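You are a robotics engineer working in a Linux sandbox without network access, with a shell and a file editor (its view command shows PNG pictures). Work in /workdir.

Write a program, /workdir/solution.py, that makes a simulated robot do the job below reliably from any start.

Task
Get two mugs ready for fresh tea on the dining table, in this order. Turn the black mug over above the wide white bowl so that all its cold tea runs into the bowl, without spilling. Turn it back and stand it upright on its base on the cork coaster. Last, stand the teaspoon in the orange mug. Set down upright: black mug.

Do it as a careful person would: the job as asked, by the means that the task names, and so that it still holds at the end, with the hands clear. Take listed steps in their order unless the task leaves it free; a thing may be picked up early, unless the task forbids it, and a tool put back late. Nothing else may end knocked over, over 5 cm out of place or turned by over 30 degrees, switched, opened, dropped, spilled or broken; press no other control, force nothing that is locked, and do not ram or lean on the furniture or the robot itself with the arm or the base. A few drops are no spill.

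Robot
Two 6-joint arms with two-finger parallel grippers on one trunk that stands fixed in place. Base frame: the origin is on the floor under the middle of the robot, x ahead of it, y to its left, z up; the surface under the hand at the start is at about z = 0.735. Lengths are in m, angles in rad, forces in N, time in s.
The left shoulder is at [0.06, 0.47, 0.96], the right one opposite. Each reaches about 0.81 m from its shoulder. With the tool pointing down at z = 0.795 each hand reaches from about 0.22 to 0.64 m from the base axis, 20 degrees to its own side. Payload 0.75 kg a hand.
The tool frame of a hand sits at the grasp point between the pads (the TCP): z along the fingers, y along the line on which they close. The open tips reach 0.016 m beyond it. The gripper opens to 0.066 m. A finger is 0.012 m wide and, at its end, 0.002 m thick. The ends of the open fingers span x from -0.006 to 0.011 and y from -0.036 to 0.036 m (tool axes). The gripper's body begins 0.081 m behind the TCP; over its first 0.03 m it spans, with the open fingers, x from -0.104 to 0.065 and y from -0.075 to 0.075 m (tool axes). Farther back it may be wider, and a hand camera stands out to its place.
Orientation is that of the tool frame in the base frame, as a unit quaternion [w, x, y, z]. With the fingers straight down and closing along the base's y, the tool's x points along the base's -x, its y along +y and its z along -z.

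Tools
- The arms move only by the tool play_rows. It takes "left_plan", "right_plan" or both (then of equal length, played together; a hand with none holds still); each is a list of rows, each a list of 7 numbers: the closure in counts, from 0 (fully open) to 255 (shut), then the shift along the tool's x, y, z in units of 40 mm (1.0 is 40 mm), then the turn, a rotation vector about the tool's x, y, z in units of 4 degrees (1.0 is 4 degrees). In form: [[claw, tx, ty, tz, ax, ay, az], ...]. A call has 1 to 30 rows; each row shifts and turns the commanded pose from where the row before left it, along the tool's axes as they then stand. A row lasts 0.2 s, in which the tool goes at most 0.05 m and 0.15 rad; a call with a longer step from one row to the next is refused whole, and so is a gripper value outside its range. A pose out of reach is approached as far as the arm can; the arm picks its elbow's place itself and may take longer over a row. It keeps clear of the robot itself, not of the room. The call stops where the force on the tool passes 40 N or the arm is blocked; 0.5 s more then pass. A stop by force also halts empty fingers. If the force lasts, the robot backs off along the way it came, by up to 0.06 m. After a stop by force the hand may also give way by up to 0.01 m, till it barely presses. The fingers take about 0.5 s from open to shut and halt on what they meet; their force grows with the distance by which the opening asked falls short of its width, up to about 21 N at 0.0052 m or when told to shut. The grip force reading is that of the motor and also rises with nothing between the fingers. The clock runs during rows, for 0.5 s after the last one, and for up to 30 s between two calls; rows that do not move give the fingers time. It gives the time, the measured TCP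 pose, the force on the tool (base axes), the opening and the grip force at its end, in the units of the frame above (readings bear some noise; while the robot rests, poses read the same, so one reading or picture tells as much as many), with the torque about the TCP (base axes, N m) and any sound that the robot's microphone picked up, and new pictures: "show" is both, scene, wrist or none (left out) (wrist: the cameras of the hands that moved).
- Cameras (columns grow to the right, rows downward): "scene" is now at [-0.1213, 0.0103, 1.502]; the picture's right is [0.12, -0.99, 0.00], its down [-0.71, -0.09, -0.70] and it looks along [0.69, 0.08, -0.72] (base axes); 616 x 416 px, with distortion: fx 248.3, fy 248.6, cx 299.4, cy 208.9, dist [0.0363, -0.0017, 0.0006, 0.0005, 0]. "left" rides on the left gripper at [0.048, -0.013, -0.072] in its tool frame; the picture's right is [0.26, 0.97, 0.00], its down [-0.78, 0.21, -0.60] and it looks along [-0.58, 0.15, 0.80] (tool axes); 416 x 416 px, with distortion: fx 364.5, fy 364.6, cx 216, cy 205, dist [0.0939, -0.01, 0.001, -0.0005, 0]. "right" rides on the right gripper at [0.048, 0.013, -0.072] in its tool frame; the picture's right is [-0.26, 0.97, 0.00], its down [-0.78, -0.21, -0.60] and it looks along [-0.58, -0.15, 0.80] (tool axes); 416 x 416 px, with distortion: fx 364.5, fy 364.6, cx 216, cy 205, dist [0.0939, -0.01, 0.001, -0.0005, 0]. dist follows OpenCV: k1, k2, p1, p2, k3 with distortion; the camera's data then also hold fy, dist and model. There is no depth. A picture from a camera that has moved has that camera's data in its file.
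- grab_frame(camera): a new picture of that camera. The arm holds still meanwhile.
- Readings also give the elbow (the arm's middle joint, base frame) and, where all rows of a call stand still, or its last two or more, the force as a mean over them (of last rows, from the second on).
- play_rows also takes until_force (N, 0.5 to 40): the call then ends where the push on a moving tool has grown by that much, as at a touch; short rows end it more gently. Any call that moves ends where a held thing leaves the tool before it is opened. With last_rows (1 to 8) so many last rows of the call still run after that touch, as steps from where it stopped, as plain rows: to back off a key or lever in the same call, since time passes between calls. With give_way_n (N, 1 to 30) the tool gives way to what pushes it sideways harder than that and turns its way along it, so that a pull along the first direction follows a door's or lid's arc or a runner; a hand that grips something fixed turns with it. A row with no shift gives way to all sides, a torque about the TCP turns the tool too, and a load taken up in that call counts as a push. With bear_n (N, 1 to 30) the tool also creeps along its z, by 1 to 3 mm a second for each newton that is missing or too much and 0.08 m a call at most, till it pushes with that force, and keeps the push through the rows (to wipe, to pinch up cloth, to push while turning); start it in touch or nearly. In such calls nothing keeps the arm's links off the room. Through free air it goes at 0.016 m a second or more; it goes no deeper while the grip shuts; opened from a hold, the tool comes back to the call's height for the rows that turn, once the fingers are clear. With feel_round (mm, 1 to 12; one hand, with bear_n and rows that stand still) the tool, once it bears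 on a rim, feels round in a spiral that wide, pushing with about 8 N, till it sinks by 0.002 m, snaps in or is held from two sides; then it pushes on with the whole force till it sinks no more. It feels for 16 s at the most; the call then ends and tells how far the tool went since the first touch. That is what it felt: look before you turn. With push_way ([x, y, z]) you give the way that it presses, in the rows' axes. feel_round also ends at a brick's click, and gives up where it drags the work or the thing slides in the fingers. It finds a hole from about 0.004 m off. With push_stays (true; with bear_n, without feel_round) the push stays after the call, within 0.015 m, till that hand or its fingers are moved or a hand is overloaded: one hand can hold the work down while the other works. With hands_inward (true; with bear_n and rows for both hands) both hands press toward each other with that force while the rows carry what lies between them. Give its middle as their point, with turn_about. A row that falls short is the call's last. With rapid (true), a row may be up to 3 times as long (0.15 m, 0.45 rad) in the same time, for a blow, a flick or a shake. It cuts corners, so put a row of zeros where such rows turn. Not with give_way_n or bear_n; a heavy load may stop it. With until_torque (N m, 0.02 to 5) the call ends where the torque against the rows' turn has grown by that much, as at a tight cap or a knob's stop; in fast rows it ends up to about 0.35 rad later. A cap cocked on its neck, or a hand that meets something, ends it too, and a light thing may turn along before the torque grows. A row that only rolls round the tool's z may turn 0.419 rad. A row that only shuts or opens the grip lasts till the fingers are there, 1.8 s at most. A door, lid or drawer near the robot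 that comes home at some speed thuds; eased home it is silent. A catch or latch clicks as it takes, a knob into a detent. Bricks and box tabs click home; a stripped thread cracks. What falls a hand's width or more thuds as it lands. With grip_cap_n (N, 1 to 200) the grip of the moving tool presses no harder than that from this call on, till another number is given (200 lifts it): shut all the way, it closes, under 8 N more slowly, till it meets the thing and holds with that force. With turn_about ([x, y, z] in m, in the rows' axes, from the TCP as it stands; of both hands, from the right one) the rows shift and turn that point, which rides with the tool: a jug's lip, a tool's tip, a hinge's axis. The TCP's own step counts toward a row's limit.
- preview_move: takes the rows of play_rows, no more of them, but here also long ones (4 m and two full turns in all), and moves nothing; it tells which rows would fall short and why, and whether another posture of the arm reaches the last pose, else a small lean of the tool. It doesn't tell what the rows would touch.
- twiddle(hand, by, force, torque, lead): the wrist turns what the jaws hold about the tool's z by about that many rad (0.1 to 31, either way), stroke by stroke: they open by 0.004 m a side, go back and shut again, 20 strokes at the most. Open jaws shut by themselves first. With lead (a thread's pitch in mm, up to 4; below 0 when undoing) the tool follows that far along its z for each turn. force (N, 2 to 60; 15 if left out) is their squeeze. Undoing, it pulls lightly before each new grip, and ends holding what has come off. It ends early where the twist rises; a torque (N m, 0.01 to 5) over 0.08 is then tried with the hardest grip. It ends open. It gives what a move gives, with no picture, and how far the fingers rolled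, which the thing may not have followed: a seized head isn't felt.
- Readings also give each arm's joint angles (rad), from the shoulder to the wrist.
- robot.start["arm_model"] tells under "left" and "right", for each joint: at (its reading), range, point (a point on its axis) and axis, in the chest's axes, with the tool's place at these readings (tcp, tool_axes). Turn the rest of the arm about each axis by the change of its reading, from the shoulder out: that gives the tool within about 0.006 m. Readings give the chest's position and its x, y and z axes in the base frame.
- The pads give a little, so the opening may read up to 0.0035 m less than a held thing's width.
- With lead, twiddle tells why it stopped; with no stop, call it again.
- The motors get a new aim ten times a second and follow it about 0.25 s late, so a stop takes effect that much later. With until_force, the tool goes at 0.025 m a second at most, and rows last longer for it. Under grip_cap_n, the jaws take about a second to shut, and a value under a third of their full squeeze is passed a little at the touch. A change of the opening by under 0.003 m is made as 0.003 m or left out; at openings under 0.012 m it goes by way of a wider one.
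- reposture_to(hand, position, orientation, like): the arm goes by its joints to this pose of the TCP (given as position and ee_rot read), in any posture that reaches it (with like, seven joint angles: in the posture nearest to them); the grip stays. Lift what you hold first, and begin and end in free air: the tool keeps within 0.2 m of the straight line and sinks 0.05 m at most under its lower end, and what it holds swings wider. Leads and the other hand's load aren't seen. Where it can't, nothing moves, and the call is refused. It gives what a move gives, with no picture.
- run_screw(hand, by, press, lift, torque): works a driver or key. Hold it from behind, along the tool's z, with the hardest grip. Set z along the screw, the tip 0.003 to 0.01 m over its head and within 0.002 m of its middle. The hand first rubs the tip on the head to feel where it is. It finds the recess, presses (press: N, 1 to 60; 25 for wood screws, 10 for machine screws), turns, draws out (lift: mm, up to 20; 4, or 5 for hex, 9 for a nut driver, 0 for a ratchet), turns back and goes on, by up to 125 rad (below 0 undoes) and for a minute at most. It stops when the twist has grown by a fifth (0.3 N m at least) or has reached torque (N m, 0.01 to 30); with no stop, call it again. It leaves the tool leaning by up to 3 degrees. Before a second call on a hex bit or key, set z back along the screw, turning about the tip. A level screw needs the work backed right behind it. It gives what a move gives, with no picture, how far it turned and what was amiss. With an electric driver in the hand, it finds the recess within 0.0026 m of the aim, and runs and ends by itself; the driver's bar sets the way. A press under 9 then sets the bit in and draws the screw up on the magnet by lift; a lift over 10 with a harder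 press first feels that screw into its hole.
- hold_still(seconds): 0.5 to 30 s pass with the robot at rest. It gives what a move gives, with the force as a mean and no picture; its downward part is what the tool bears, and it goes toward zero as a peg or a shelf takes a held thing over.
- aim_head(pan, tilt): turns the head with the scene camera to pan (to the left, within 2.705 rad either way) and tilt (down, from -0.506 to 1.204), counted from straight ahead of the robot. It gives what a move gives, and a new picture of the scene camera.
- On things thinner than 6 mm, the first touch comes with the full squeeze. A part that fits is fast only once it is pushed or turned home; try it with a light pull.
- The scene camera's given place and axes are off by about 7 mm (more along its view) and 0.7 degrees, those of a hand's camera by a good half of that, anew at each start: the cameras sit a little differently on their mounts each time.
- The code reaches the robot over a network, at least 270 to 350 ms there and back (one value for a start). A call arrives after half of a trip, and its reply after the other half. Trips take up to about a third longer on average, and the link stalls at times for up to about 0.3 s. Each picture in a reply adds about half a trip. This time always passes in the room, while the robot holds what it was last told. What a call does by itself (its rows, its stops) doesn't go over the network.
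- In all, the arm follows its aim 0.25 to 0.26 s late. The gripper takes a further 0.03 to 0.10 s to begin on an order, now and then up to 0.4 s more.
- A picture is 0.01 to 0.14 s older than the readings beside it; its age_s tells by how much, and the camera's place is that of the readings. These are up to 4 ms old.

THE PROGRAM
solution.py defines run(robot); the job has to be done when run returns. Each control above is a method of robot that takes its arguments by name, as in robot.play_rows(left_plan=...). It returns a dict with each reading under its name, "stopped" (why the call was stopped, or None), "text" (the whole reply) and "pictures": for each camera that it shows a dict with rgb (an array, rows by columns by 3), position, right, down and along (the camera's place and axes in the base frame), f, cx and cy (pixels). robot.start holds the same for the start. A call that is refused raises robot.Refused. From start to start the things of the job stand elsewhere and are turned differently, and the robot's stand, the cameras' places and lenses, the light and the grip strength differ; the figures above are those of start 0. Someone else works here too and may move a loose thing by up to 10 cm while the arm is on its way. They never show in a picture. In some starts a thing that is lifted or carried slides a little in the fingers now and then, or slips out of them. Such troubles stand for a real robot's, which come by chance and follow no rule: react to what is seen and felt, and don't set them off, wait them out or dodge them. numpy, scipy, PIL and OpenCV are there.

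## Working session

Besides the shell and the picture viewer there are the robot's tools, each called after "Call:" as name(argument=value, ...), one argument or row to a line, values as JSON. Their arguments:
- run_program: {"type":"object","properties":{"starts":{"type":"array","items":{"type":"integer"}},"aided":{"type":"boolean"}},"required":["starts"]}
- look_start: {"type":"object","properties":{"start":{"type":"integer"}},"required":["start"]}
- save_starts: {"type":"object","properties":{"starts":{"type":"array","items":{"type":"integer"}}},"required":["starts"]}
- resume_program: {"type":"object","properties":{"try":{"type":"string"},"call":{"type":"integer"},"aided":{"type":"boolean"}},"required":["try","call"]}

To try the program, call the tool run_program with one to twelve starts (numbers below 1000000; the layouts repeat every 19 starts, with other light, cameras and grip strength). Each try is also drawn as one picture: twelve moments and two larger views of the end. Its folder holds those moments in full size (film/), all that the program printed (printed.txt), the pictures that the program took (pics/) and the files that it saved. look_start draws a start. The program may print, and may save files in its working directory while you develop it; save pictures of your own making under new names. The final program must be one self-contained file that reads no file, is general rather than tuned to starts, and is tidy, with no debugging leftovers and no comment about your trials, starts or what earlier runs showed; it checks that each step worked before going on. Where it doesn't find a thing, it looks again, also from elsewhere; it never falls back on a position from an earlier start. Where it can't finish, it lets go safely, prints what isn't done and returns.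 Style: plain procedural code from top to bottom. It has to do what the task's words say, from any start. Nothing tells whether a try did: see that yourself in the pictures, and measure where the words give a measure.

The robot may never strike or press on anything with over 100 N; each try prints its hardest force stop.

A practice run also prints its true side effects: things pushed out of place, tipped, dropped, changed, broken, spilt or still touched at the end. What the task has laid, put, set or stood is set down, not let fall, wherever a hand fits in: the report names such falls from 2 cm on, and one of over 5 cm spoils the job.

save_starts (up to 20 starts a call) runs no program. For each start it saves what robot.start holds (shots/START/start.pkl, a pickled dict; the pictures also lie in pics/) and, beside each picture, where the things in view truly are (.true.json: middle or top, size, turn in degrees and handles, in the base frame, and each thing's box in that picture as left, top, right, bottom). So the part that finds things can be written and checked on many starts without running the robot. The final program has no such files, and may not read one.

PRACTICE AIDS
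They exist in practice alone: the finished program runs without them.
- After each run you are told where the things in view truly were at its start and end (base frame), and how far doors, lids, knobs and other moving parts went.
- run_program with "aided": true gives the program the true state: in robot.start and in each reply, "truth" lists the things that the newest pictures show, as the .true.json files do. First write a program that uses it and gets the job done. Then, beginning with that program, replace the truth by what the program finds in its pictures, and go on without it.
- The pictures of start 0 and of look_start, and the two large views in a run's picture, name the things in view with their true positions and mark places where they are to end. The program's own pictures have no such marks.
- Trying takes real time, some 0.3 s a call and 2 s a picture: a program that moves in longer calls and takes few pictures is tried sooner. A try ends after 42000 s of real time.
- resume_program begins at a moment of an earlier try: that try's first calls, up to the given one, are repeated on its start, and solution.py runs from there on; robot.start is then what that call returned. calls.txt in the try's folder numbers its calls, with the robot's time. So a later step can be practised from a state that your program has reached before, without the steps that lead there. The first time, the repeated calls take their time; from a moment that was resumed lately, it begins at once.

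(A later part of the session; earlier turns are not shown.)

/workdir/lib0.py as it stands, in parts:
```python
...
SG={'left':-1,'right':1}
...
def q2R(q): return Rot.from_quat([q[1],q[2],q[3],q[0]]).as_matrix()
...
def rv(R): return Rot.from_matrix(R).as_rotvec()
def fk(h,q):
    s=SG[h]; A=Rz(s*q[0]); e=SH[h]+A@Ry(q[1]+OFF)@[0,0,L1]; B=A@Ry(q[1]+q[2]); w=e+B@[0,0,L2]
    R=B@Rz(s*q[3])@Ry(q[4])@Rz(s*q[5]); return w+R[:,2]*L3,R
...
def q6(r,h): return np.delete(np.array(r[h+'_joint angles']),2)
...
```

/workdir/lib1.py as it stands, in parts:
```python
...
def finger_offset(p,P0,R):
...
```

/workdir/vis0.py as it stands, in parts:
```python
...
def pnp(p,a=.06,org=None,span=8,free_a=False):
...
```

```bash
cd /workdir; cat > t6.py <<'E'
from lib0 import *
from vis0 import *
exec(open('lib1.py').read())
np.set_printoptions(precision=1,suppress=True,linewidth=170)
D={}
for s in (12,16,1,11):
    L=pickle.load(open(f'runs/006_start{s}/log.pkl','rb')); org=pnp(L[0][2]['pictures']['scene'],span=2)['org']
    for h in SG:
        V=[]; r=L[0][2]; mount=finger_offset(r['pictures'][h],np.array(r[h+'_position']),q2R(r[h+'_ee_rot']))
        for n,c,r in L:
            p=r.get('pictures',{}).get(h)
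            if p is None: continue
            a=pnp(p,org=org)
            if a is None or a['n']<10: print(s,h,'skip',a and a['n']); continue
            P,R=np.array(r[h+'_position']),q2R(r[h+'_ee_rot']); dR=Rot.from_rotvec(a['x'][:3]).as_matrix()
            V.append(dict(q=q6(r,h),P=P,R=R,Pt=a['cam']['position']-dR@R@mount,Rt=dR@R,n=a['n'],rms=a['rms']))
        D[s,h]=V
pickle.dump(D,open('v/err.pkl','wb'))
for k in ((12,'left'),(16,'right')):
    print(k)
    for v in D[k]: print(np.degrees(v['q']).round(),v['n'],'rot',np.degrees(rv(v['Rt']@v['R'].T)),'tool',np.degrees(rv(v['R'].T@v['Rt'])),'dp',(v['Pt']-v['P'])*1e3)
E
python3 t6.py; cat > t7.py <<'E'
from lib0 import *
from scipy.optimize import least_squares
np.set_printoptions(precision=1,suppress=True,linewidth=170)
D=pickle.load(open('v/err.pkl','rb'))
def model(h,v,x):
    p0,R0=fk(h,v['q']); p,R=fk(h,v['q']+x[:6]); R=R@R0.T@v['R']
    return v['P']+p-p0+x[6:9]+R@x[12:15],R@Rot.from_rotvec(x[9:12]).as_matrix()
for name,sig in (('joints+base',[.05]*6+[.01]*3+[1e-4]*3+[1e-4]*3),('+toolrot',[.05]*6+[.01]*3+[.05]*3+[1e-4]*3),('+toolpos',[.05]*6+[.01]*3+[.05]*3+[.01]*3),('tool only',[1e-4]*6+[.01]*3+[.05]*3+[.01]*3)):
  print(name)
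  for (s,h),V in D.items():
    def res(x):
        o=[]
        for v in V:
            p,R=model(h,v,x); o+=[(p-v['Pt'])/.002,rv(R@v['Rt'].T)/.007]
        return np.r_[np.concatenate(o),x/sig]
    r=least_squares(res,np.zeros(15)); f=r.fun[:-15].reshape(-1,2,3)
    print(' ',s,h[0],'rms mm',(np.sqrt((f[:,0]**2).sum(1).mean())*2).round(1),'deg',np.degrees(np.sqrt((f[:,1]**2).sum(1).mean())*.007).round(2),np.degrees(r.x[:6]),r.x[6:9]*1e3,np.degrees(r.x[9:12]),r.x[12:]*1e3)
E
python3 t7.py
```

```text
12 right skip 7
11 left skip 9
(12, 'left')
[50.  7. 82.  0. 92. 50.] 67 rot [ 3.5 -3.9  4.2] tool [-3.5 -3.8 -4.2] dp [-4.2  1.2  0.8]
[45. 22. 71.  6. 94. 45.] 46 rot [ 4.7 -3.5  3.7] tool [-4.  -3.5 -4.5] dp [-5.2  1.7 -0.1]
[ 46.  32.  67.   1. 101.   6.] 18 rot [ 5.  -4.9  3. ] tool [-5.5 -0.4 -5.3] dp [-4.4  1.8  1.7]
[  42.   26.   75.    0.   79. -129.] 14 rot [ 3.5 -3.1  3.4] tool [ 2.9  3.6 -3.4] dp [-2.9  2.4  0.9]
[ 35.  15.  95.  23.  54. 124.] 20 rot [ 3.6 -0.1  1.9] tool [ 1.5 -3.5 -1.5] dp [-8.4  0.9 -3.1]
[41. 17. 95. 27. 66. 89.] 15 rot [ 5.  -0.9  1.9] tool [-0.8 -4.7 -2.5] dp [-7.5  2.7 -4.4]
[ 18.  27.  81.  20.  54. 129.] 18 rot [3.4 0.7 2.1] tool [ 1.8 -3.3 -1.4] dp [-8.7 -1.9 -1.8]
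[ 41.  32.  65.  32.  47. 132.] 23 rot [2.9 0.8 1.8] tool [ 1.3 -3.  -1.3] dp [-12.5  -2.2  -6. ]
[ 38.  30.  88. 101.  37.  63.] 29 rot [ 2.4  2.7 -2.3] tool [-2.8 -3.  -1.3] dp [-23.1  -7.6  -9.3]
[ 37.  30.  88. 103.  37.   3.] 35 rot [ 2.5  3.  -2.2] tool [-4.1  0.7 -1.5] dp [-25.2  -8.8  -9.1]
[ 37.  30.  88. 102.  37.  63.] 32 rot [ 2.4  2.7 -2.3] tool [-2.8 -3.  -1.3] dp [-22.9  -7.8  -9.5]
[ 34.  15.  95.  23.  54. 124.] 17 rot [ 3.5 -0.2  2. ] tool [ 1.6 -3.4 -1.5] dp [-8.7  0.5 -2.6]
[ 46.  32.  66.   1. 101.   6.] 18 rot [ 4.9 -4.8  3.2] tool [-5.4 -0.5 -5.3] dp [-4.4  1.7  1.8]
(16, 'right')
[52. 16. 70.  0. 95. 52.] 49 rot [ 2.3 -0.1 -2.8] tool [-2.3 -0.   2.8] dp [-17.1  13.    2.9]
[34.  9. 92.  8. 92. 34.] 25 rot [ 1.8 -0.7 -3.5] tool [-2.7 -0.7  3. ] dp [-14.2  12.1   3.8]
[29. 24. 87. 14. 96. 27.] 15 rot [ 1.  -1.1 -3.7] tool [-2.7 -1.1  2.7] dp [-12.8  11.6   2.3]
[ 47.  21.  92. -21.  89. -39.] 17 rot [ 2.7 -1.2 -2.9] tool [-0.4 -2.7  3.2] dp [-17.5  10.7  -1.1]
[ 54.  -0. 121. -36.  56. -86.] 15 rot [ 3.6  0.2 -2.9] tool [ 1.4 -1.4  4.2] dp [-19.1   9.4   0.5]
[ 21.   5. 116.  36.  59.  82.] 18 rot [ 1.3  0.  -4.4] tool [-2.4  1.3  3.6] dp [-9.2  6.9  5.6]
[31. 35. 46. -0. 99. 32.] 36 rot [ 2.4 -0.8 -2.8] tool [-2.4 -0.8  2.8] dp [-14.8  10.6   2.9]
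[ 36.  25.  68. -21.  65.  46.] 27 rot [ 3.4 -0.7 -2.3] tool [-1.9 -0.4  3.7] dp [-16.   10.9   0.8]
[ 40.  20.  88. -51.  44.  74.] 16 rot [ 3.9 -0.1 -1.7] tool [-1.2  0.2  4. ] dp [-19.1   9.8  -2.6]
[ 40.  19.  90. -52.  43. -16.] 54 rot [ 4.4  0.3 -1.3] tool [-0.6 -1.7  4.2] dp [-18.    7.4  -0.4]
[29. 24. 86. 14. 96. 27.] 16 rot [ 1.1 -0.9 -3.7] tool [-2.8 -0.9  2.6] dp [-12.3  11.1   2.8]
joints+base
  12 l rms mm 2.0 deg 0.22 [ 1.4  0.7 -0.3 -4.9 -0.   5.6] [-8.5 -0.5  5.3] [-0. -0. -0.] [ 0. -0. -0.]
  12 r rms mm 1.1 deg 0.23 [-0.6 -0.3 -0.   2.7  2.1 -0.2] [ 1.  -1.7  2.1] [-0.  0. -0.] [ 0.  0. -0.]
  16 l rms mm 4.2 deg 0.31 [ 0.9  2.5 -2.  -3.7  2.6  0.9] [-9.1 10.3 17.6] [-0.  0. -0.] [ 0.  -0.1 -0. ]
  16 r rms mm 2.2 deg 0.27 [-0.6  0.2 -0.4  1.7 -1.7  2.5] [-19.9   5.5   1.9] [ 0. -0.  0.] [ 0.  0. -0.]
  1 l rms mm 1.3 deg 0.18 [ 1.   0.5 -0.5 -2.8 -1.7 -0.9] [-9.  -6.7  3.4] [-0. -0.  0.] [ 0. -0. -0.]
  1 r rms mm 1.5 deg 0.2 [-0.5 -0.  -0.3  3.   1.8 -3.9] [  3.  -12.2   1.9] [ 0.  0. -0.] [ 0.  0. -0.]
  11 l rms mm 4.0 deg 0.38 [-0.5  1.7 -1.4  1.2 -3.1  2.5] [-1.4 -2.1 15.4] [ 0.  0. -0.] [-0. -0. -0.]
  11 r rms mm 1.9 deg 0.32 [ 1.2  0.3 -0.1 -3.9  0.2  0.6] [13.3 -6.4  2.6] [ 0. -0.  0.] [ 0.  0. -0.]
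+toolrot
  12 l rms mm 1.9 deg 0.18 [ 1.3  0.6 -0.3 -4.9 -0.1  2.8] [-9.3 -1.3  4.7] [-0.2 -0.  -2.7] [ 0. -0. -0.]
  12 r rms mm 1.1 deg 0.2 [-0.6 -0.3  0.1  2.6  2.  -0.1] [ 0.9 -1.7  2.2] [-0.   0.2 -0.1] [ 0.  0. -0.]
  16 l rms mm 4.1 deg 0.29 [ 0.7  2.3 -1.8 -3.8  2.4  0.4] [-9.9  9.  17.3] [-0.3  0.2 -0.4] [ 0.  -0.1 -0. ]
  16 r rms mm 2.0 deg 0.25 [-0.5  0.2 -0.4  1.8 -1.6  1.2] [-19.7   5.3   2.1] [ 0.1 -0.2  1.2] [ 0.  0. -0.]
  1 l rms mm 1.3 deg 0.14 [ 0.9  0.4 -0.4 -2.7 -1.7 -0.5] [-9.6 -7.4  2.8] [-0.2 -0.1  0.5] [ 0. -0. -0.]
  1 r rms mm 1.5 deg 0.19 [-0.6 -0.1 -0.3  3.1  1.7 -1.9] [  2.8 -11.9   2. ] [ 0.1  0.  -2. ] [ 0.  0. -0.]
  11 l rms mm 3.9 deg 0.36 [-0.4  1.7 -1.4  1.  -3.2  1.3] [-1.  -1.9 16.1] [ 0.1  0.2 -1.3] [-0. -0. -0.]
  11 r rms mm 1.8 deg 0.22 [ 1.1  0.4 -0.1 -3.7  0.2  0.2] [13.3 -6.2  3.1] [ 0.3 -0.3  0.2] [ 0.  0. -0.]
+toolpos
  12 l rms mm 0.8 deg 0.14 [ 1.4  0.1  0.3 -4.9  0.   2.8] [-6.9 -2.9 -0.7] [-0.2 -0.  -2.8] [ 2.1 -1.  -3.4]
  12 r rms mm 0.8 deg 0.21 [-0.6 -0.4  0.2  2.6  1.9 -0.1] [ 1.6 -1.2  0.4] [-0.   0.2 -0.1] [ 0.8  0.1 -1.7]
  16 l rms mm 0.7 deg 0.14 [ 0.9  0.1  0.2 -3.9  2.8  0.5] [-2.3  2.6  0.5] [-0.1  0.1 -0.5] [ 3.2 -3.3 -9. ]
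  16 r rms mm 1.1 deg 0.21 [-0.6  0.  -0.2  1.7 -1.6  1.2] [-18.2   6.1  -1.7] [ 0.  -0.2  1.2] [ 1.7  0.8 -3.3]
  1 l rms mm 0.7 deg 0.12 [ 0.9  0.1 -0.2 -2.7 -1.6 -0.5] [-8.3 -8.7 -1. ] [-0.1 -0.1  0.5] [ 1.4 -0.3 -2.5]
  1 r rms mm 0.9 deg 0.2 [-0.7 -0.2 -0.1  3.   1.6 -2. ] [  3.9 -11.1  -0.3] [ 0.1  0.1 -2. ] [ 1.5  0.1 -2.1]
  11 l rms mm 0.5 deg 0.16 [-0.2  0.   0.   0.9 -2.7  1.5] [ 6.2 -7.4  0.9] [ 0.4  0.1 -1.4] [ 2.6 -2.8 -9.8]
  11 r rms mm 1.0 deg 0.21 [ 1.   0.3  0.  -3.8  0.2  0.2] [14.4 -5.9  0.8] [ 0.2 -0.2  0.2] [ 1.5  0.9 -2.2]
tool only
  12 l rms mm 8.3 deg 3.98 [ 0.  0.  0. -0.  0.  0.] [-8.4 -2.7 -4.7] [-1.5 -2.1 -2.7] [-0.1  4.9 -2.5]
  12 r rms mm 4.1 deg 2.23 [-0.  0.  0.  0.  0.  0.] [-3.4 -4.8  2.1] [-1.4  2.1  0.8] [ 4.4  2.9 -2. ]
  16 l rms mm 8.5 deg 4.1 [ 0.  0.  0. -0.  0. -0.] [-9.7  8.5  3.7] [-2.6 -1.1  0.9] [-0.3  2.8 -1.4]
  16 r rms mm 2.5 deg 1.7 [ 0. -0. -0.  0. -0.  0.] [-14.1   8.9  -3. ] [-1.6 -0.7  3.3] [ 1.1  2.3 -5.4]
  1 l rms mm 4.0 deg 2.53 [-0. -0. -0. -0. -0. -0.] [ -4.8 -13.2  -6.3] [-0.1 -1.4  2.7] [ 1.4  2.  -6.2]
  1 r rms mm 5.3 deg 2.42 [-0.  0.  0.  0.  0. -0.] [  0.3 -13.3   1.1] [-1.4  1.8 -2.7] [ 4.9  2.7 -2.3]
  11 l rms mm 3.2 deg 2.02 [-0. -0. -0.  0. -0.  0.] [ 12.9 -11.7  -6.4] [ 2.4 -0.  -3.4] [  5.2  -5.8 -17.4]
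  11 r rms mm 5.7 deg 2.7 [ 0.  0.  0. -0. -0. -0.] [14.7 -6.   1.3] [ 2.7 -1.2 -1.3] [-0.6 -2.5 -1.2]
```

```bash
cd /workdir && ls && cat mk.sh && cat lib0.py && cat vis0.py
```

```text
e1.py
e2.py
e3.py
e4.py
e5.py
lib0.py
lib1.py
mk.sh
mont.py
pics
runs
shots
show.py
solution.py
start0
t1.py
t2.py
t3.py
t4.py
t5.py
t6.py
t7.py
v
vis0.py
mk () 
{ 
    ( cat lib0.py;
    sed '/^def start/,/^    return T$/d' vis0.py;
    cat lib1.py $1 ) > solution.py
}
import pickle
import numpy as np, cv2
from scipy.spatial.transform import Rotation as Rot
np.set_printoptions(precision=4, suppress=True, linewidth=160)
SG={'left':-1,'right':1}
SH={'left':np.array([.06,.47,.96]),'right':np.array([.06,-.47,.96])}
L1,L2,L3,OFF=.3059,.3,.1997,.1974
LO=np.array([-3.054,-1.815,.035,-3.054,-1.8326,-3.054]);HI=np.array([3.054,1.2217,3.1067,3.054,2.199,3.054])
def Rx(a): return Rot.from_rotvec([a,0,0]).as_matrix()
def Ry(a): return Rot.from_rotvec([0,a,0]).as_matrix()
def Rz(a): return Rot.from_rotvec([0,0,a]).as_matrix()
def q2R(q): return Rot.from_quat([q[1],q[2],q[3],q[0]]).as_matrix()
def R2q(R):
    q=Rot.from_matrix(R).as_quat(); return [float(q[3]),float(q[0]),float(q[1]),float(q[2])]
def rv(R): return Rot.from_matrix(R).as_rotvec()
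def fk(h,q):
    s=SG[h]; A=Rz(s*q[0]); e=SH[h]+A@Ry(q[1]+OFF)@[0,0,L1]; B=A@Ry(q[1]+q[2]); w=e+B@[0,0,L2]
    R=B@Rz(s*q[3])@Ry(q[4])@Rz(s*q[5]); return w+R[:,2]*L3,R
def ik(h,p,R):
    s=SG[h]; w=p-R[:,2]*L3-SH[h]; az=np.arctan2(w[1],w[0]); r=np.hypot(w[0],w[1]); d=np.linalg.norm(w)
    if d>L1+L2-1e-4: return []
    a=np.arctan2(r,w[2]); u=a-np.arccos((L1*L1+d*d-L2*L2)/(2*L1*d)); f=a+np.arccos((L2*L2+d*d-L1*L1)/(2*L2*d))
    M=(Rz(az)@Ry(f)).T@R; out=[]
    for sg in (1,-1):
        q5=sg*np.arccos(np.clip(M[2,2],-1,1)); q4=np.arctan2(sg*M[1,2],sg*M[0,2])
        N=(Rz(q4)@Ry(q5)).T@M; q6=np.arctan2(N[1,0],N[0,0])
        out.append(np.array([s*az,u-OFF,f-u+OFF,s*q4,q5,s*q6]))
    return out
def toolR(az,pitch,roll=0):
    return Rz(az)@Ry(np.pi/2+pitch)@Rz(roll)
def q6(r,h): return np.delete(np.array(r[h+'_joint angles']),2)
def q7(q): return [float(x) for x in np.insert(q,2,0.)]
class Bot:
    def __init__(s,robot):
        s.robot=robot; s.r=robot.start; s.log=[('start',None,robot.start)]
        s.cmd={h:s.pose(h) for h in SG}; s.claw={h:0 for h in SG}
    def pose(s,h): return np.array(s.r[h+'_position']),q2R(s.r[h+'_ee_rot'])
    def call(s,name,tag='',**k):
        r=getattr(s.robot,name)(**k)
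        s.log.append((name+':'+tag,{h:s.cmd[h] for h in SG},r))
        if 'left_position' in r: s.r=r
        if r.get('stopped'): print('STOPPED',tag,r['stopped'])
        return r
    def rep(s,h,tag=''):
        p,R=s.pose(h); c=s.cmd[h]
        print(f"{tag} t={s.r['t']:.1f} p={p} dp={np.round((p-c[0])*1e3,1)} dR={np.round(np.degrees(rv(R@c[1].T)),1)} F={s.r[h+'_ft_force']} T={s.r[h+'_wrist_torque']} w={s.r[h+'_grip_width']} g={s.r[h+'_grasp_force']} q={np.round(np.degrees(q6(s.r,h)))}")
    def path(s,h,poses,tag='',**k):
        for i in range(0,len(poses),30):
            rows=[]; p,R=s.cmd[h]
            for p2,R2 in poses[i:i+30]:
                rows.append([s.claw[h]]+list(R.T@(p2-p)/.04)+list(np.degrees(rv(R.T@R2))/4)); p,R=p2,R2
            s.cmd[h]=(p,R); kk=dict(k)
            if i+30<len(poses): kk.pop('show',None)
            r=s.call('play_rows',tag,**{h+'_plan':[[float(x) for x in row] for row in rows]},**kk)
            if r.get('stopped'): s.cmd[h]=s.pose(h); break
        return r
    def move(s,h,p2,R2=None,v=.03,w=.12,tag='',**k):
        p,R=s.cmd[h]; p2=np.array(p2,float); R2=R if R2 is None else R2; d=rv(R.T@R2)
        n=max(1,int(np.ceil(max(np.linalg.norm(p2-p)/v,np.linalg.norm(d)/w))))
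        return s.path(h,[(p+(p2-p)*t,R@Rot.from_rotvec(d*t).as_matrix()) for t in np.arange(1,n+1)/n],tag,**k)
    def grip(s,h,c,n=1,tag='',**k):
        s.claw[h]=c; return s.path(h,[s.cmd[h]]*n,tag,**k)
    def repost(s,h,p,R,like=None,tag=''):
        k={} if like is None else {'like':q7(like)}
        s.cmd[h]=(np.array(p),R)
        return s.call('reposture_to',tag,hand=h,position=[float(x) for x in p],orientation=R2q(R),**k)
    def snap(s,c,tag=''): return s.call('grab_frame',tag,camera=c)
    def save(s): pickle.dump(s.log,open('log.pkl','wb'))
def truth(r): return {t['name']:t for t in (r['truth']['things'] if isinstance(r['truth'],dict) else r['truth'])}
def axis_of(t):
    y=np.radians(t['yaw']); return np.array(t['centre'][:2])-.0195*np.array([np.cos(y),np.sin(y)])
import numpy as np, cv2, pickle, json
def camR(p): return np.stack([p['right'],p['down'],p['along']],1)
def K(p): return np.array([[p['f'],0,p['cx']],[0,p['fy'],p['cy']],[0,0,1]])
def project(p,X):
    X=np.asarray(X,float); c=(X-p['position'])@camR(p); z=np.maximum(c[...,2],1e-3); x=c[...,0]/z; y=c[...,1]/z
    k1,k2,p1,p2,k3=p['dist']; r2=np.minimum(x*x+y*y,4); g=1+k1*r2+k2*r2*r2
    return np.stack([p['cx']+p['f']*(x*g+2*p1*x*y+p2*(r2+2*x*x)),p['cy']+p['fy']*(y*g+p1*(r2+2*y*y)+2*p2*x*y)],-1)
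def ortho(p,x0=.15,x1=.95,y0=-.6,y1=.6,res=.001,z=.735):
    X,Y=np.meshgrid(np.arange(x1,x0,-res),np.arange(y1,y0,-res),indexing='ij')
    uv=project(p,np.stack([X,Y,np.full_like(X,z)],-1)).astype(np.float32)
    return cv2.remap(p['rgb'],uv[...,0],uv[...,1],cv2.INTER_CUBIC)
def start(s): return pickle.load(open(f'/workdir/shots/{s}/start.pkl','rb'))
def true(s):
    T={}
    for c in ['scene','left','right']:
        for t in json.load(open(f'/workdir/shots/{s}/pics/000_{c}.true.json'))['things']: T[t['name']]=t
    return T
from scipy.spatial.transform import Rotation as Rot
from scipy.optimize import least_squares
from scipy import ndimage
ZT=.735
def corners(p,yaw=0.,res=.002):
    c,s=np.cos(yaw),np.sin(yaw); A=np.array([[c,-s],[s,c]])
    U,V=np.meshgrid(np.arange(-.45,.55,res),np.arange(-.7,.7,res),indexing='ij')
    P=np.dstack([np.stack([U,V],-1)@A.T+[.5,0],np.full_like(U,ZT)])
    uv=project(p,P).astype(np.float32); d=P-p['position']; H,W=p['rgb'].shape[:2]
    ok=(d@p['along']>.55*np.linalg.norm(d,axis=-1))&(uv[...,0]>1)&(uv[...,0]<W-2)&(uv[...,1]>1)&(uv[...,1]<H-2)&(-d[...,2]>.33*np.linalg.norm(d,axis=-1))
    im=cv2.remap(p['rgb'].astype(np.float32),uv[...,0],uv[...,1],cv2.INTER_LINEAR)
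    F=(im[...,1]+im[...,2]+10)/(2*im[...,0]+10)
    B=cv2.blur(F,(5,5)); k=4
    q=[np.roll(B,(a,b),(0,1)) for a,b in((k,k),(-k,-k),(k,-k),(-k,k))]
    s1=np.minimum(q[0],q[1])-np.maximum(q[2],q[3]); s2=np.minimum(q[2],q[3])-np.maximum(q[0],q[1])
    S=np.maximum(s1,s2)-.5*np.maximum(abs(q[0]-q[1]),abs(q[2]-q[3])); S[~(cv2.erode((ok&(im[...,0]>45)).astype(np.uint8),np.ones((13,13)))>0)]=0
    S=cv2.GaussianBlur(S,(0,0),1)
    i,j=np.nonzero((S>.1)&(S==cv2.dilate(S,np.ones((15,15)))))
    if len(i)==0: return np.zeros((0,3)),np.zeros(0)
    pts=np.stack([j,i],1).astype(np.float32).reshape(-1,1,2)
    r=cv2.cornerSubPix(cv2.GaussianBlur(im[...,1],(0,0),.8),pts.copy(),(5,5),(-1,-1),(3,30,.01)).reshape(-1,2)
    keep=np.linalg.norm(r-pts[:,0],axis=1)<2.5
    xy=(np.stack([r[:,1]*res-.45,r[:,0]*res-.7],1))@A.T+[.5,0]
    d=np.c_[xy,np.full(len(xy),ZT)]-p['position']
    return (d/np.linalg.norm(d,axis=1,keepdims=True))[keep],np.where(s1[i,j]>s2[i,j],1,-1)[keep]
def pnp(p,a=.06,org=None,span=8,free_a=False):
    d,sg=corners(p)
    if len(d)<5: return None
    g=np.radians(np.arange(-span,span+.1,1.))
    W=np.stack(np.meshgrid(g,g,g),-1).reshape(-1,3); M=Rot.from_rotvec(W).as_matrix()
    D=np.einsum('nij,kj->nki',M,d); t=D[...,:2]/-D[...,2:]; best=(-1,)
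    for dz in (-.016,-.008,0,.008,.016):
        xy=t*(p['position'][2]+dz-ZT)
        z1=(sg*np.exp(1j*np.pi*(xy[...,0]+xy[...,1])/a)).sum(1); z2=(sg*np.exp(1j*np.pi*(xy[...,0]-xy[...,1])/a)).sum(1)
        sc=abs(z1)+abs(z2); k=sc.argmax()
        if sc[k]>best[0]: best=(sc[k],W[k],dz,np.angle(z1[k])*a/np.pi,np.angle(z2[k])*a/np.pi)
    _,w,dz,u,v=best
    o=np.array([u+v,u-v])/2   # a + corner relative to the camera
    if org is None: org=p['position'][:2]+o
    e=org-o-p['position'][:2]; uu=(e[0]+e[1]+a)%(2*a)-a; vv=(e[0]-e[1]+a)%(2*a)-a
    x=np.r_[w,(uu+vv)/2,(uu-vv)/2,dz]
    def hit(x):
        D=Rot.from_rotvec(x[:3]).apply(d); c=p['position']+x[3:6]; return c[:2]+D[:,:2]*(ZT-c[2])/D[:,2:]
    for tol in (.012,.006,.004):
        xy=hit(x); n=np.round((xy-org)/a); ok=(np.linalg.norm(xy-org-n*a,axis=1)<tol)&((n.sum(1)%2==0)==(sg>0))
        if ok.sum()<5: return None
        X=np.c_[org+n*a,np.full(len(n),ZT)][ok]
        def res(x):
            v=X-p['position']-x[3:6]; v/=np.linalg.norm(v,axis=1,keepdims=True)
            return (v-Rot.from_rotvec(x[:3]).apply(d[ok])).ravel()*p['f']
        s=least_squares(res,x,loss='soft_l1',f_scale=.3); x=s.x
    R=Rot.from_rotvec(x[:3]).as_matrix(); q=dict(p); q['position']=p['position']+x[3:6]
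    for k in ('right','down','along'): q[k]=R@p[k]
    return dict(cam=q,x=x,org=org,n=ok.sum(),N=len(d),rms=np.sqrt((s.fun**2).sum()/ok.sum()))
```

```bash
cd /workdir && cat lib1.py && cat e5.py && cat mont.py && ls runs runs/006_start1 | head -50
```

```text
def track(h,poses,q0=None):
    out=[]
    for first in ([q0] if q0 is not None else ik(h,*poses[0])):
        Q=[first]
        for p,R in poses:
            c=ik(h,p,R)
            if not c: Q=None; break
            c=[Q[-1]+(q-Q[-1]+np.pi)%(2*np.pi)-np.pi for q in c]
            Q.append(min(c,key=lambda q:np.abs(q-Q[-1]).sum()))
        if Q: out.append(np.array(Q[1:]))
    return out
RM,HM=.039,.092
def rim_grasp(c,az,th,side,roll,depth=.02):
    """side=+1: pinch on the left of the rim as seen along az."""
    R=toolR(az,th,roll); f=np.array([np.cos(az),np.sin(az),0]); l=np.array([-np.sin(az),np.cos(az),0])
    back=(depth+.0045*np.cos(th))/np.tan(th-np.radians(15))+.0045*np.sin(th); half=(back+.0045*np.sin(th))/2
    inner=np.sqrt(.036**2-half**2); lat=(inner+RM)/2
    tip=np.array([c[0],c[1],ZT+HM-depth])+side*lat*l+(back-half)*f
    return tip-R@[.0025,0,.016],R
def pour_poses(G,g,bowl,az,th,side,roll,ph1,n=60,az1=None):
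    """G,g: mug axes and rim centre in the tool frame."""
    out=[]; az1=az if az1 is None else az1
    for t in np.linspace(0,1,n):
        ph=np.interp(t,[0,.3,.65,1],[th,th*.8,0,ph1]); R=toolR(az+(az1-az)*t,ph,roll+side*np.pi*t)
        a=R@G[:,2]; tilt=np.arccos(a[2])
        a2=a if tilt>.3 else toolR(az,th,roll+side*.4)@G[:,2]
        d=np.array([0,0,-1.])+a2[2]*a2; d/=np.linalg.norm(d); d-=a*(a@d)
        k=np.interp(np.degrees(tilt),[0,115,150],[1,1,.3])
        z=np.interp(np.degrees(tilt),[0,30,55,90,115,135,160],[.93,.915,.89,.85,.87,.92,.97])
        lip=np.array([bowl[0],bowl[1],z]); out.append((lip-k*RM*d-R@g,R))
    return out
def rim_fit(p,c,r,z,win=.04):
    res=.0005; h=win+r+.01
    im=ortho(p,c[0]-h,c[0]+h,c[1]-h,c[1]+h,res,z)[...,0].astype(np.float32)
    n=int((r+.008)/res); i,j=np.mgrid[-n:n+1,-n:n+1]; d=np.hypot(i,j)*res
    ring=np.exp(-((d-r+.0015)/.0015)**2); ins=np.exp(-((d-r+.006)/.0015)**2); out=np.exp(-((d-r-.003)/.0015)**2)
    k=(.6*ins/ins.sum()+.4*out/out.sum()-ring/ring.sum()).astype(np.float32)
    S=cv2.matchTemplate(im,k,cv2.TM_CCORR); a,b=np.unravel_index(S.argmax(),S.shape)
    return np.array([c[0]+h-(a+n)*res,c[1]+h-(b+n)*res]),S.max()
def locate(b,h,org,r=None):
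    r=r or b.r; p=r['pictures'][h]; s=pnp(p,org=org); P,R=b.pose(h)
    if s is None: print('no pnp'); return None
    dR=Rot.from_rotvec(s['x'][:3]).as_matrix(); Pt=s['cam']['position']+dR@(P-p['position'])
    b.cor[h]=(Pt-P,dR); print('  pnp',s['n'],round(s['rms'],2),np.degrees(s['x'][:3]).round(1),((Pt-P)*1e3).round(1))
    return s['cam']
def toread(b,h,p,R): return p-b.cor[h][0],b.cor[h][1].T@R
def settle(b,h,p,R,tol=.0015,n=4,**k):
    for i in range(n):
        P,Q=b.pose(h); e=p-P; w=rv(R@Q.T)
        if np.linalg.norm(e)<tol and np.linalg.norm(w)<.015: break
        b.move(h,b.cmd[h][0]+e,Rot.from_rotvec(w).as_matrix()@b.cmd[h][1],tag='settle')
    print('  settled',i,((b.pose(h)[0]-p)*1e3).round(1),np.degrees(rv(b.pose(h)[1]@R.T)).round(1))
def tr(b,n='coffee mug'):
    t=truth(b.r).get(n); print('    TRUE',t and {k:v for k,v in t.items() if k not in('box','name','size')})
BAND=np.radians([.15,1.0,.5,.45,.45,.45])
def finger_offset(p,P0,R):
    P=[];N=[]
    for s in(-1,1):
        for L in np.linspace(.003,.03,8):
            P+=[[-.0031-.182*L,s*.033,.016-L],[.0084+.145*L,s*(.0314+.667*L),.016-L]]; N+=[[-1,0,.182],[0,s,.667]]
        for x in np.linspace(-.001,.0064,4): P.append([x,s*.0322,.016]); N.append([0,0,1])
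    P,N=np.array(P),np.array(N,float); I=cv2.GaussianBlur(np.log(p['rgb'][...,0]+25.),(0,0),1); c=np.zeros(3)
    f=lambda X:ndimage.map_coordinates(I,project(p,P0+X@R.T)[...,::-1].transpose(2,0,1),order=1,mode='nearest')
    for st,n,e in((.002,8,.002),(.0007,3,.0008),(.0002,4,.0005)):
        g=np.arange(-n,n+1)*st; G=c+np.stack(np.meshgrid(g,g,g),-1).reshape(-1,3); X=P[None]-G[:,None]
        c=G[np.clip(f(X+e*N)-f(X-e*N),-.3,.8).mean(1).argmax()]
    return R.T@(p['position']-P0)+c
def init(b):
    b.cor={}; b.mount={h:finger_offset(b.r['pictures'][h],*b.pose(h)) for h in SG}
    b.sag={h:np.zeros(6) for h in SG}; b.lean={h:np.zeros(6) for h in SG}
    b.org=pnp(b.r['pictures']['scene'],span=2)['org']
    for h in SG: locate(b,h)
def locate(b,h):
    p=b.r['pictures'][h]; s=pnp(p,org=b.org); P,R=b.pose(h)
    if s is None or s['n']<6: print('no pnp'); return None
    dR=Rot.from_rotvec(s['x'][:3]).as_matrix(); Pt=s['cam']['position']-dR@R@b.mount[h]
    b.cor[h]=(Pt-P,dR); print('  pnp',h,s['n'],round(s['rms'],2),np.degrees(s['x'][:3]).round(1),((Pt-P)*1e3).round(1))
    return s['cam']
def qnow(b,h):
    q=q6(b.r,h); return track(h,[b.pose(h)],q)[0][0]
def follow(b,h,Q,learn=True,**k):
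    prev=qnow(b,h); P=[]
    for q in Q:
        b.lean[h]=np.clip(b.lean[h]+(q-prev)/.005,-1,1); prev=q
        P.append(fk(h,q+b.sag[h]+BAND*b.lean[h]))
    PP=[]; p,R=b.cmd[h]
    for p2,R2 in P:
        d=rv(R.T@R2); n=int(np.ceil(max(np.linalg.norm(p2-p)/.045,np.linalg.norm(d)/.14,1e-6)))
        PP+=[(p+(p2-p)*t,R@Rot.from_rotvec(d*t).as_matrix()) for t in np.arange(1,n+1)/n]; p,R=p2,R2
    r=b.path(h,PP,**k)
    if learn and not r['stopped']: b.sag[h]+=np.clip(Q[-1]-qnow(b,h),-.03,.03)
    return r
def line(b,h,p,R,v=.02,w=.1,tol=None,**k):
    p,R=toread(b,h,np.array(p,float),R); p0,R0=b.pose(h); d=rv(R0.T@R); n=int(np.ceil(max(np.linalg.norm(p-p0)/v,np.linalg.norm(d)/w,1e-6)))
    Q=track(h,[(p0+(p-p0)*t,R0@Rot.from_rotvec(d*t).as_matrix()) for t in np.arange(1,n+1)/n],q6(b.r,h))[0]
    show=k.pop('show',None); E=[]
    for i in range(5):
        follow(b,h,Q if i==0 else Q[-1:],**k,**({'show':show} if show and not tol else {})); e=b.pose(h)[0]-p; E.append(str((e*1e3).round(1)))
        if not tol or np.linalg.norm(e)<tol: break
    if show and tol: b.grip(h,b.claw[h],1,show=show)
    print('  line',k.get('tag',''),*E)
def joint_to(b,h,p,R,sg=1,step=.1,**k):
    q1=[q for q in ik(h,*toread(b,h,np.array(p,float),R)) if q[4]*sg>0][0]; q0=qnow(b,h); n=int(np.ceil(abs(q1-q0).max()/step))
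    return follow(b,h,[q0+(q1-q0)*t for t in np.arange(1,n+1)/n],**k)
def rim_grasp2(c,az,th,side,roll,depth,fw):
    R=toolR(az,th,roll); f=np.array([np.cos(az),np.sin(az),0]); l=np.array([-np.sin(az),np.cos(az),0])
    tip=np.array([c[0],c[1],ZT+HM-depth])+side*.036*l+fw*f
    return tip-R@[.0025,0,.016],R
def handle_grasp(c,yaw,th,u,w):
    R=toolR(yaw+np.pi,th,np.pi); tip=np.array([c[0]+u*np.cos(yaw),c[1]+u*np.sin(yaw),ZT+w])
    return tip-R@[.0025,0,.016],R
def relpose(b,h):
    t=truth(b.r).get('coffee mug')
    if not t: print('   no truth'); return
    P,R=b.pose(h); P=P+b.cor[h][0]; R=b.cor[h][1]@R
    c=R.T@(np.array(t['centre'])+[.003,.006,0]-P); hd=R.T@(np.array(t['handles'][0])+[.003,.006,0]-P)
    print('    in hand: centre',(c*1e3).round(),'handle',(hd*1e3).round(),'tilt',t['tilt'],'yaw',t['yaw'],'w',b.r[h+'_grip_width'],'low',t['foot_top_z'][0])
def run(robot):
    b=Bot(robot)
    try:
        init(b); T=truth(robot.start); D=np.radians
        b.cor={h:(np.zeros(3),np.eye(3)) for h in SG}
        joint_to(b,'right',[.27,-.45,1.15],toolR(0,np.pi/2)); joint_to(b,'left',[.27,.47,1.15],toolR(0,np.pi/2))
        b.call('aim_head',pan=0.0,tilt=.87)
        for p,az,th,roll,sg in (([.36,.15,1.0],0,100,0,1),([.36,.15,.95],-40,110,0,1),([.42,.15,.95],-80,90,90,1),([.42,.15,.95],-80,65,180,1),([.34,.12,.93],-120,65,180,1),([.55,.25,.93],-60,65,180,1),
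              ([.48,.0,1.0],-75,45,180,1),([.48,.0,1.0],-75,15,180,1),([.48,.0,1.0],-75,15,240,1),([.48,.0,1.0],-75,15,180,1),([.42,.15,.95],-80,65,180,1),([.36,.15,.95],-40,110,0,1)):
            joint_to(b,'left',p,toolR(D(az),D(th),D(roll)),sg,step=.13,show='wrist')
        joint_to(b,'left',[.27,.47,1.15],toolR(0,np.pi/2),step=.13)
        for p,az,th,roll,sg in (([.34,-.25,1.0],0,105,0,1),([.36,-.25,.93],0,120,0,1),([.36,-.25,.93],90,120,0,1),([.34,-.25,.93],160,120,0,1),([.36,-.25,.93],-80,120,0,1),
              ([.5,-.2,1.02],0,90,0,1),([.55,-.2,1.02],-5,60,0,1),([.55,-.2,1.0],-5,40,0,1),([.55,-.2,1.0],-5,40,-90,1),([.36,-.25,.93],0,120,0,1)):
            joint_to(b,'right',p,toolR(D(az),D(th),D(roll)),sg,step=.13,show='wrist')
    finally:
        b.save()
import sys,pickle,numpy as np,cv2
def mont(ims,cols,path):
    H=max(i.shape[0] for i in ims); W=max(i.shape[1] for i in ims)
    ims=[np.pad(i,((0,H-i.shape[0]),(0,W-i.shape[1]),(0,0))) for i in ims]
    while len(ims)%cols: ims.append(np.zeros_like(ims[0]))
    cv2.imwrite(path,np.vstack([np.hstack(ims[i:i+cols]) for i in range(0,len(ims),cols)]))
if __name__=='__main__':
    L=pickle.load(open(sys.argv[1]+'/log.pkl','rb')); cam=sys.argv[2].split(','); cols=int(sys.argv[3])
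    sel=[int(x) for x in sys.argv[4].split(',')] if len(sys.argv)>4 else range(1,len(L))
    ims=[]
    for i in sel:
        for c in cam:
            p=L[i][2].get('pictures',{}).get(c)
            if p:
                im=p['rgb'][...,::-1].copy(); cv2.putText(im,f'{i} {L[i][0].split(":")[-1]}',(3,15),0,.5,(0,255,0),1); ims.append(im)
    mont(ims,cols,'v/m.png')
runs:
002_start0
003_start0
004_start0
005_start7
006_start1
006_start11
006_start12
006_start16

runs/006_start1:
calls.txt
film
film.png
log.pkl
pics
printed.txt
solution.py
```

```bash
cd /workdir && python mont.py runs/006_start1 scene,left,right 5 && python -c "
import cv2;print(cv2.imread('v/m.png').shape)"; cat t7.py; cat runs/006_start1/calls.txt | head -40; cat shots/0/pics/000_scene.true.json | head -80
```

```text
(2080, 3080, 3)
from lib0 import *
from scipy.optimize import least_squares
np.set_printoptions(precision=1,suppress=True,linewidth=170)
D=pickle.load(open('v/err.pkl','rb'))
def model(h,v,x):
    p0,R0=fk(h,v['q']); p,R=fk(h,v['q']+x[:6]); R=R@R0.T@v['R']
    return v['P']+p-p0+x[6:9]+R@x[12:15],R@Rot.from_rotvec(x[9:12]).as_matrix()
for name,sig in (('joints+base',[.05]*6+[.01]*3+[1e-4]*3+[1e-4]*3),('+toolrot',[.05]*6+[.01]*3+[.05]*3+[1e-4]*3),('+toolpos',[.05]*6+[.01]*3+[.05]*3+[.01]*3),('tool only',[1e-4]*6+[.01]*3+[.05]*3+[.01]*3)):
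  print(name)
  for (s,h),V in D.items():
    def res(x):
        o=[]
        for v in V:
            p,R=model(h,v,x); o+=[(p-v['Pt'])/.002,rv(R@v['Rt'].T)/.007]
        return np.r_[np.concatenate(o),x/sig]
    r=least_squares(res,np.zeros(15)); f=r.fun[:-15].reshape(-1,2,3)
    print(' ',s,h[0],'rms mm',(np.sqrt((f[:,0]**2).sum(1).mean())*2).round(1),'deg',np.degrees(np.sqrt((f[:,1]**2).sum(1).mean())*.007).round(2),np.degrees(r.x[:6]),r.x[6:9]*1e3,np.degrees(r.x[9:12]),r.x[12:]*1e3)
1 3.2 s play_rows
2 6.3 s play_rows
3 7.8 s aim_head
4 11.6 s play_rows
5 14.2 s play_rows
6 19.2 s play_rows
7 26.2 s play_rows
8 30.3 s play_rows
9 33.4 s play_rows
10 36.9 s play_rows
11 39.8 s play_rows
12 43.0 s play_rows
13 45.9 s play_rows
14 48.7 s play_rows
15 52.0 s play_rows
16 59.0 s play_rows
17 60.3 s play_rows
18 64.2 s play_rows
19 67.1 s play_rows
20 68.8 s play_rows
21 73.5 s play_rows
22 77.3 s play_rows
23 84.4 s play_rows
24 88.5 s play_rows
25 93.0 s play_rows
26 95.3 s play_rows
27 97.4 s play_rows
28 101.1 s play_rows
29 105.7 s play_rows
{"time_s": 0.0, "things": [{"name": "coffee mug", "centre": [0.44, 0.146, 0.781], "size": [0.117, 0.078, 0.092], "yaw": -170.0, "tilt": 0, "foot_top_z": [0.735, 0.827], "handles": [[0.389, 0.137, 0.787]], "box": [270, 217, 292, 252]}, {"name": "noodle bowl", "centre": [0.419, -0.019, 0.773], "size": [0.18, 0.171, 0.076], "yaw": -172.0, "tilt": 0, "foot_top_z": [0.735, 0.811], "box": [301, 222, 353, 268]}, {"name": "cork coaster", "centre": [0.504, 0.291, 0.738], "size": [0.094, 0.094, 0.006], "yaw": -117.0, "tilt": 0, "foot_top_z": [0.735, 0.741], "box": [238, 218, 262, 237]}, {"name": "teaspoon", "centre": [0.355, -0.296, 0.74], "size": [0.029, 0.137, 0.011], "yaw": -7.0, "tilt": 0, "foot_top_z": [0.735, 0.746], "box": [385, 270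, 429, 286]}, {"name": "autumn mug", "centre": [0.508, -0.197, 0.788], "size": [0.125, 0.086, 0.105], "yaw": 16.0, "tilt": 0, "foot_top_z": [0.735, 0.84], "handles": [[0.561, -0.181, 0.795]], "box": [363, 214, 394, 253]}, {"name": "plastic box lid", "centre": [0.575, -0.425, 0.988], "size": [0.13, 0.25, 0.012], "yaw": 130.0, "tilt": 0, "foot_top_z": [0.982, 0.994], "box": [431, 178, 496, 215]}]}
```

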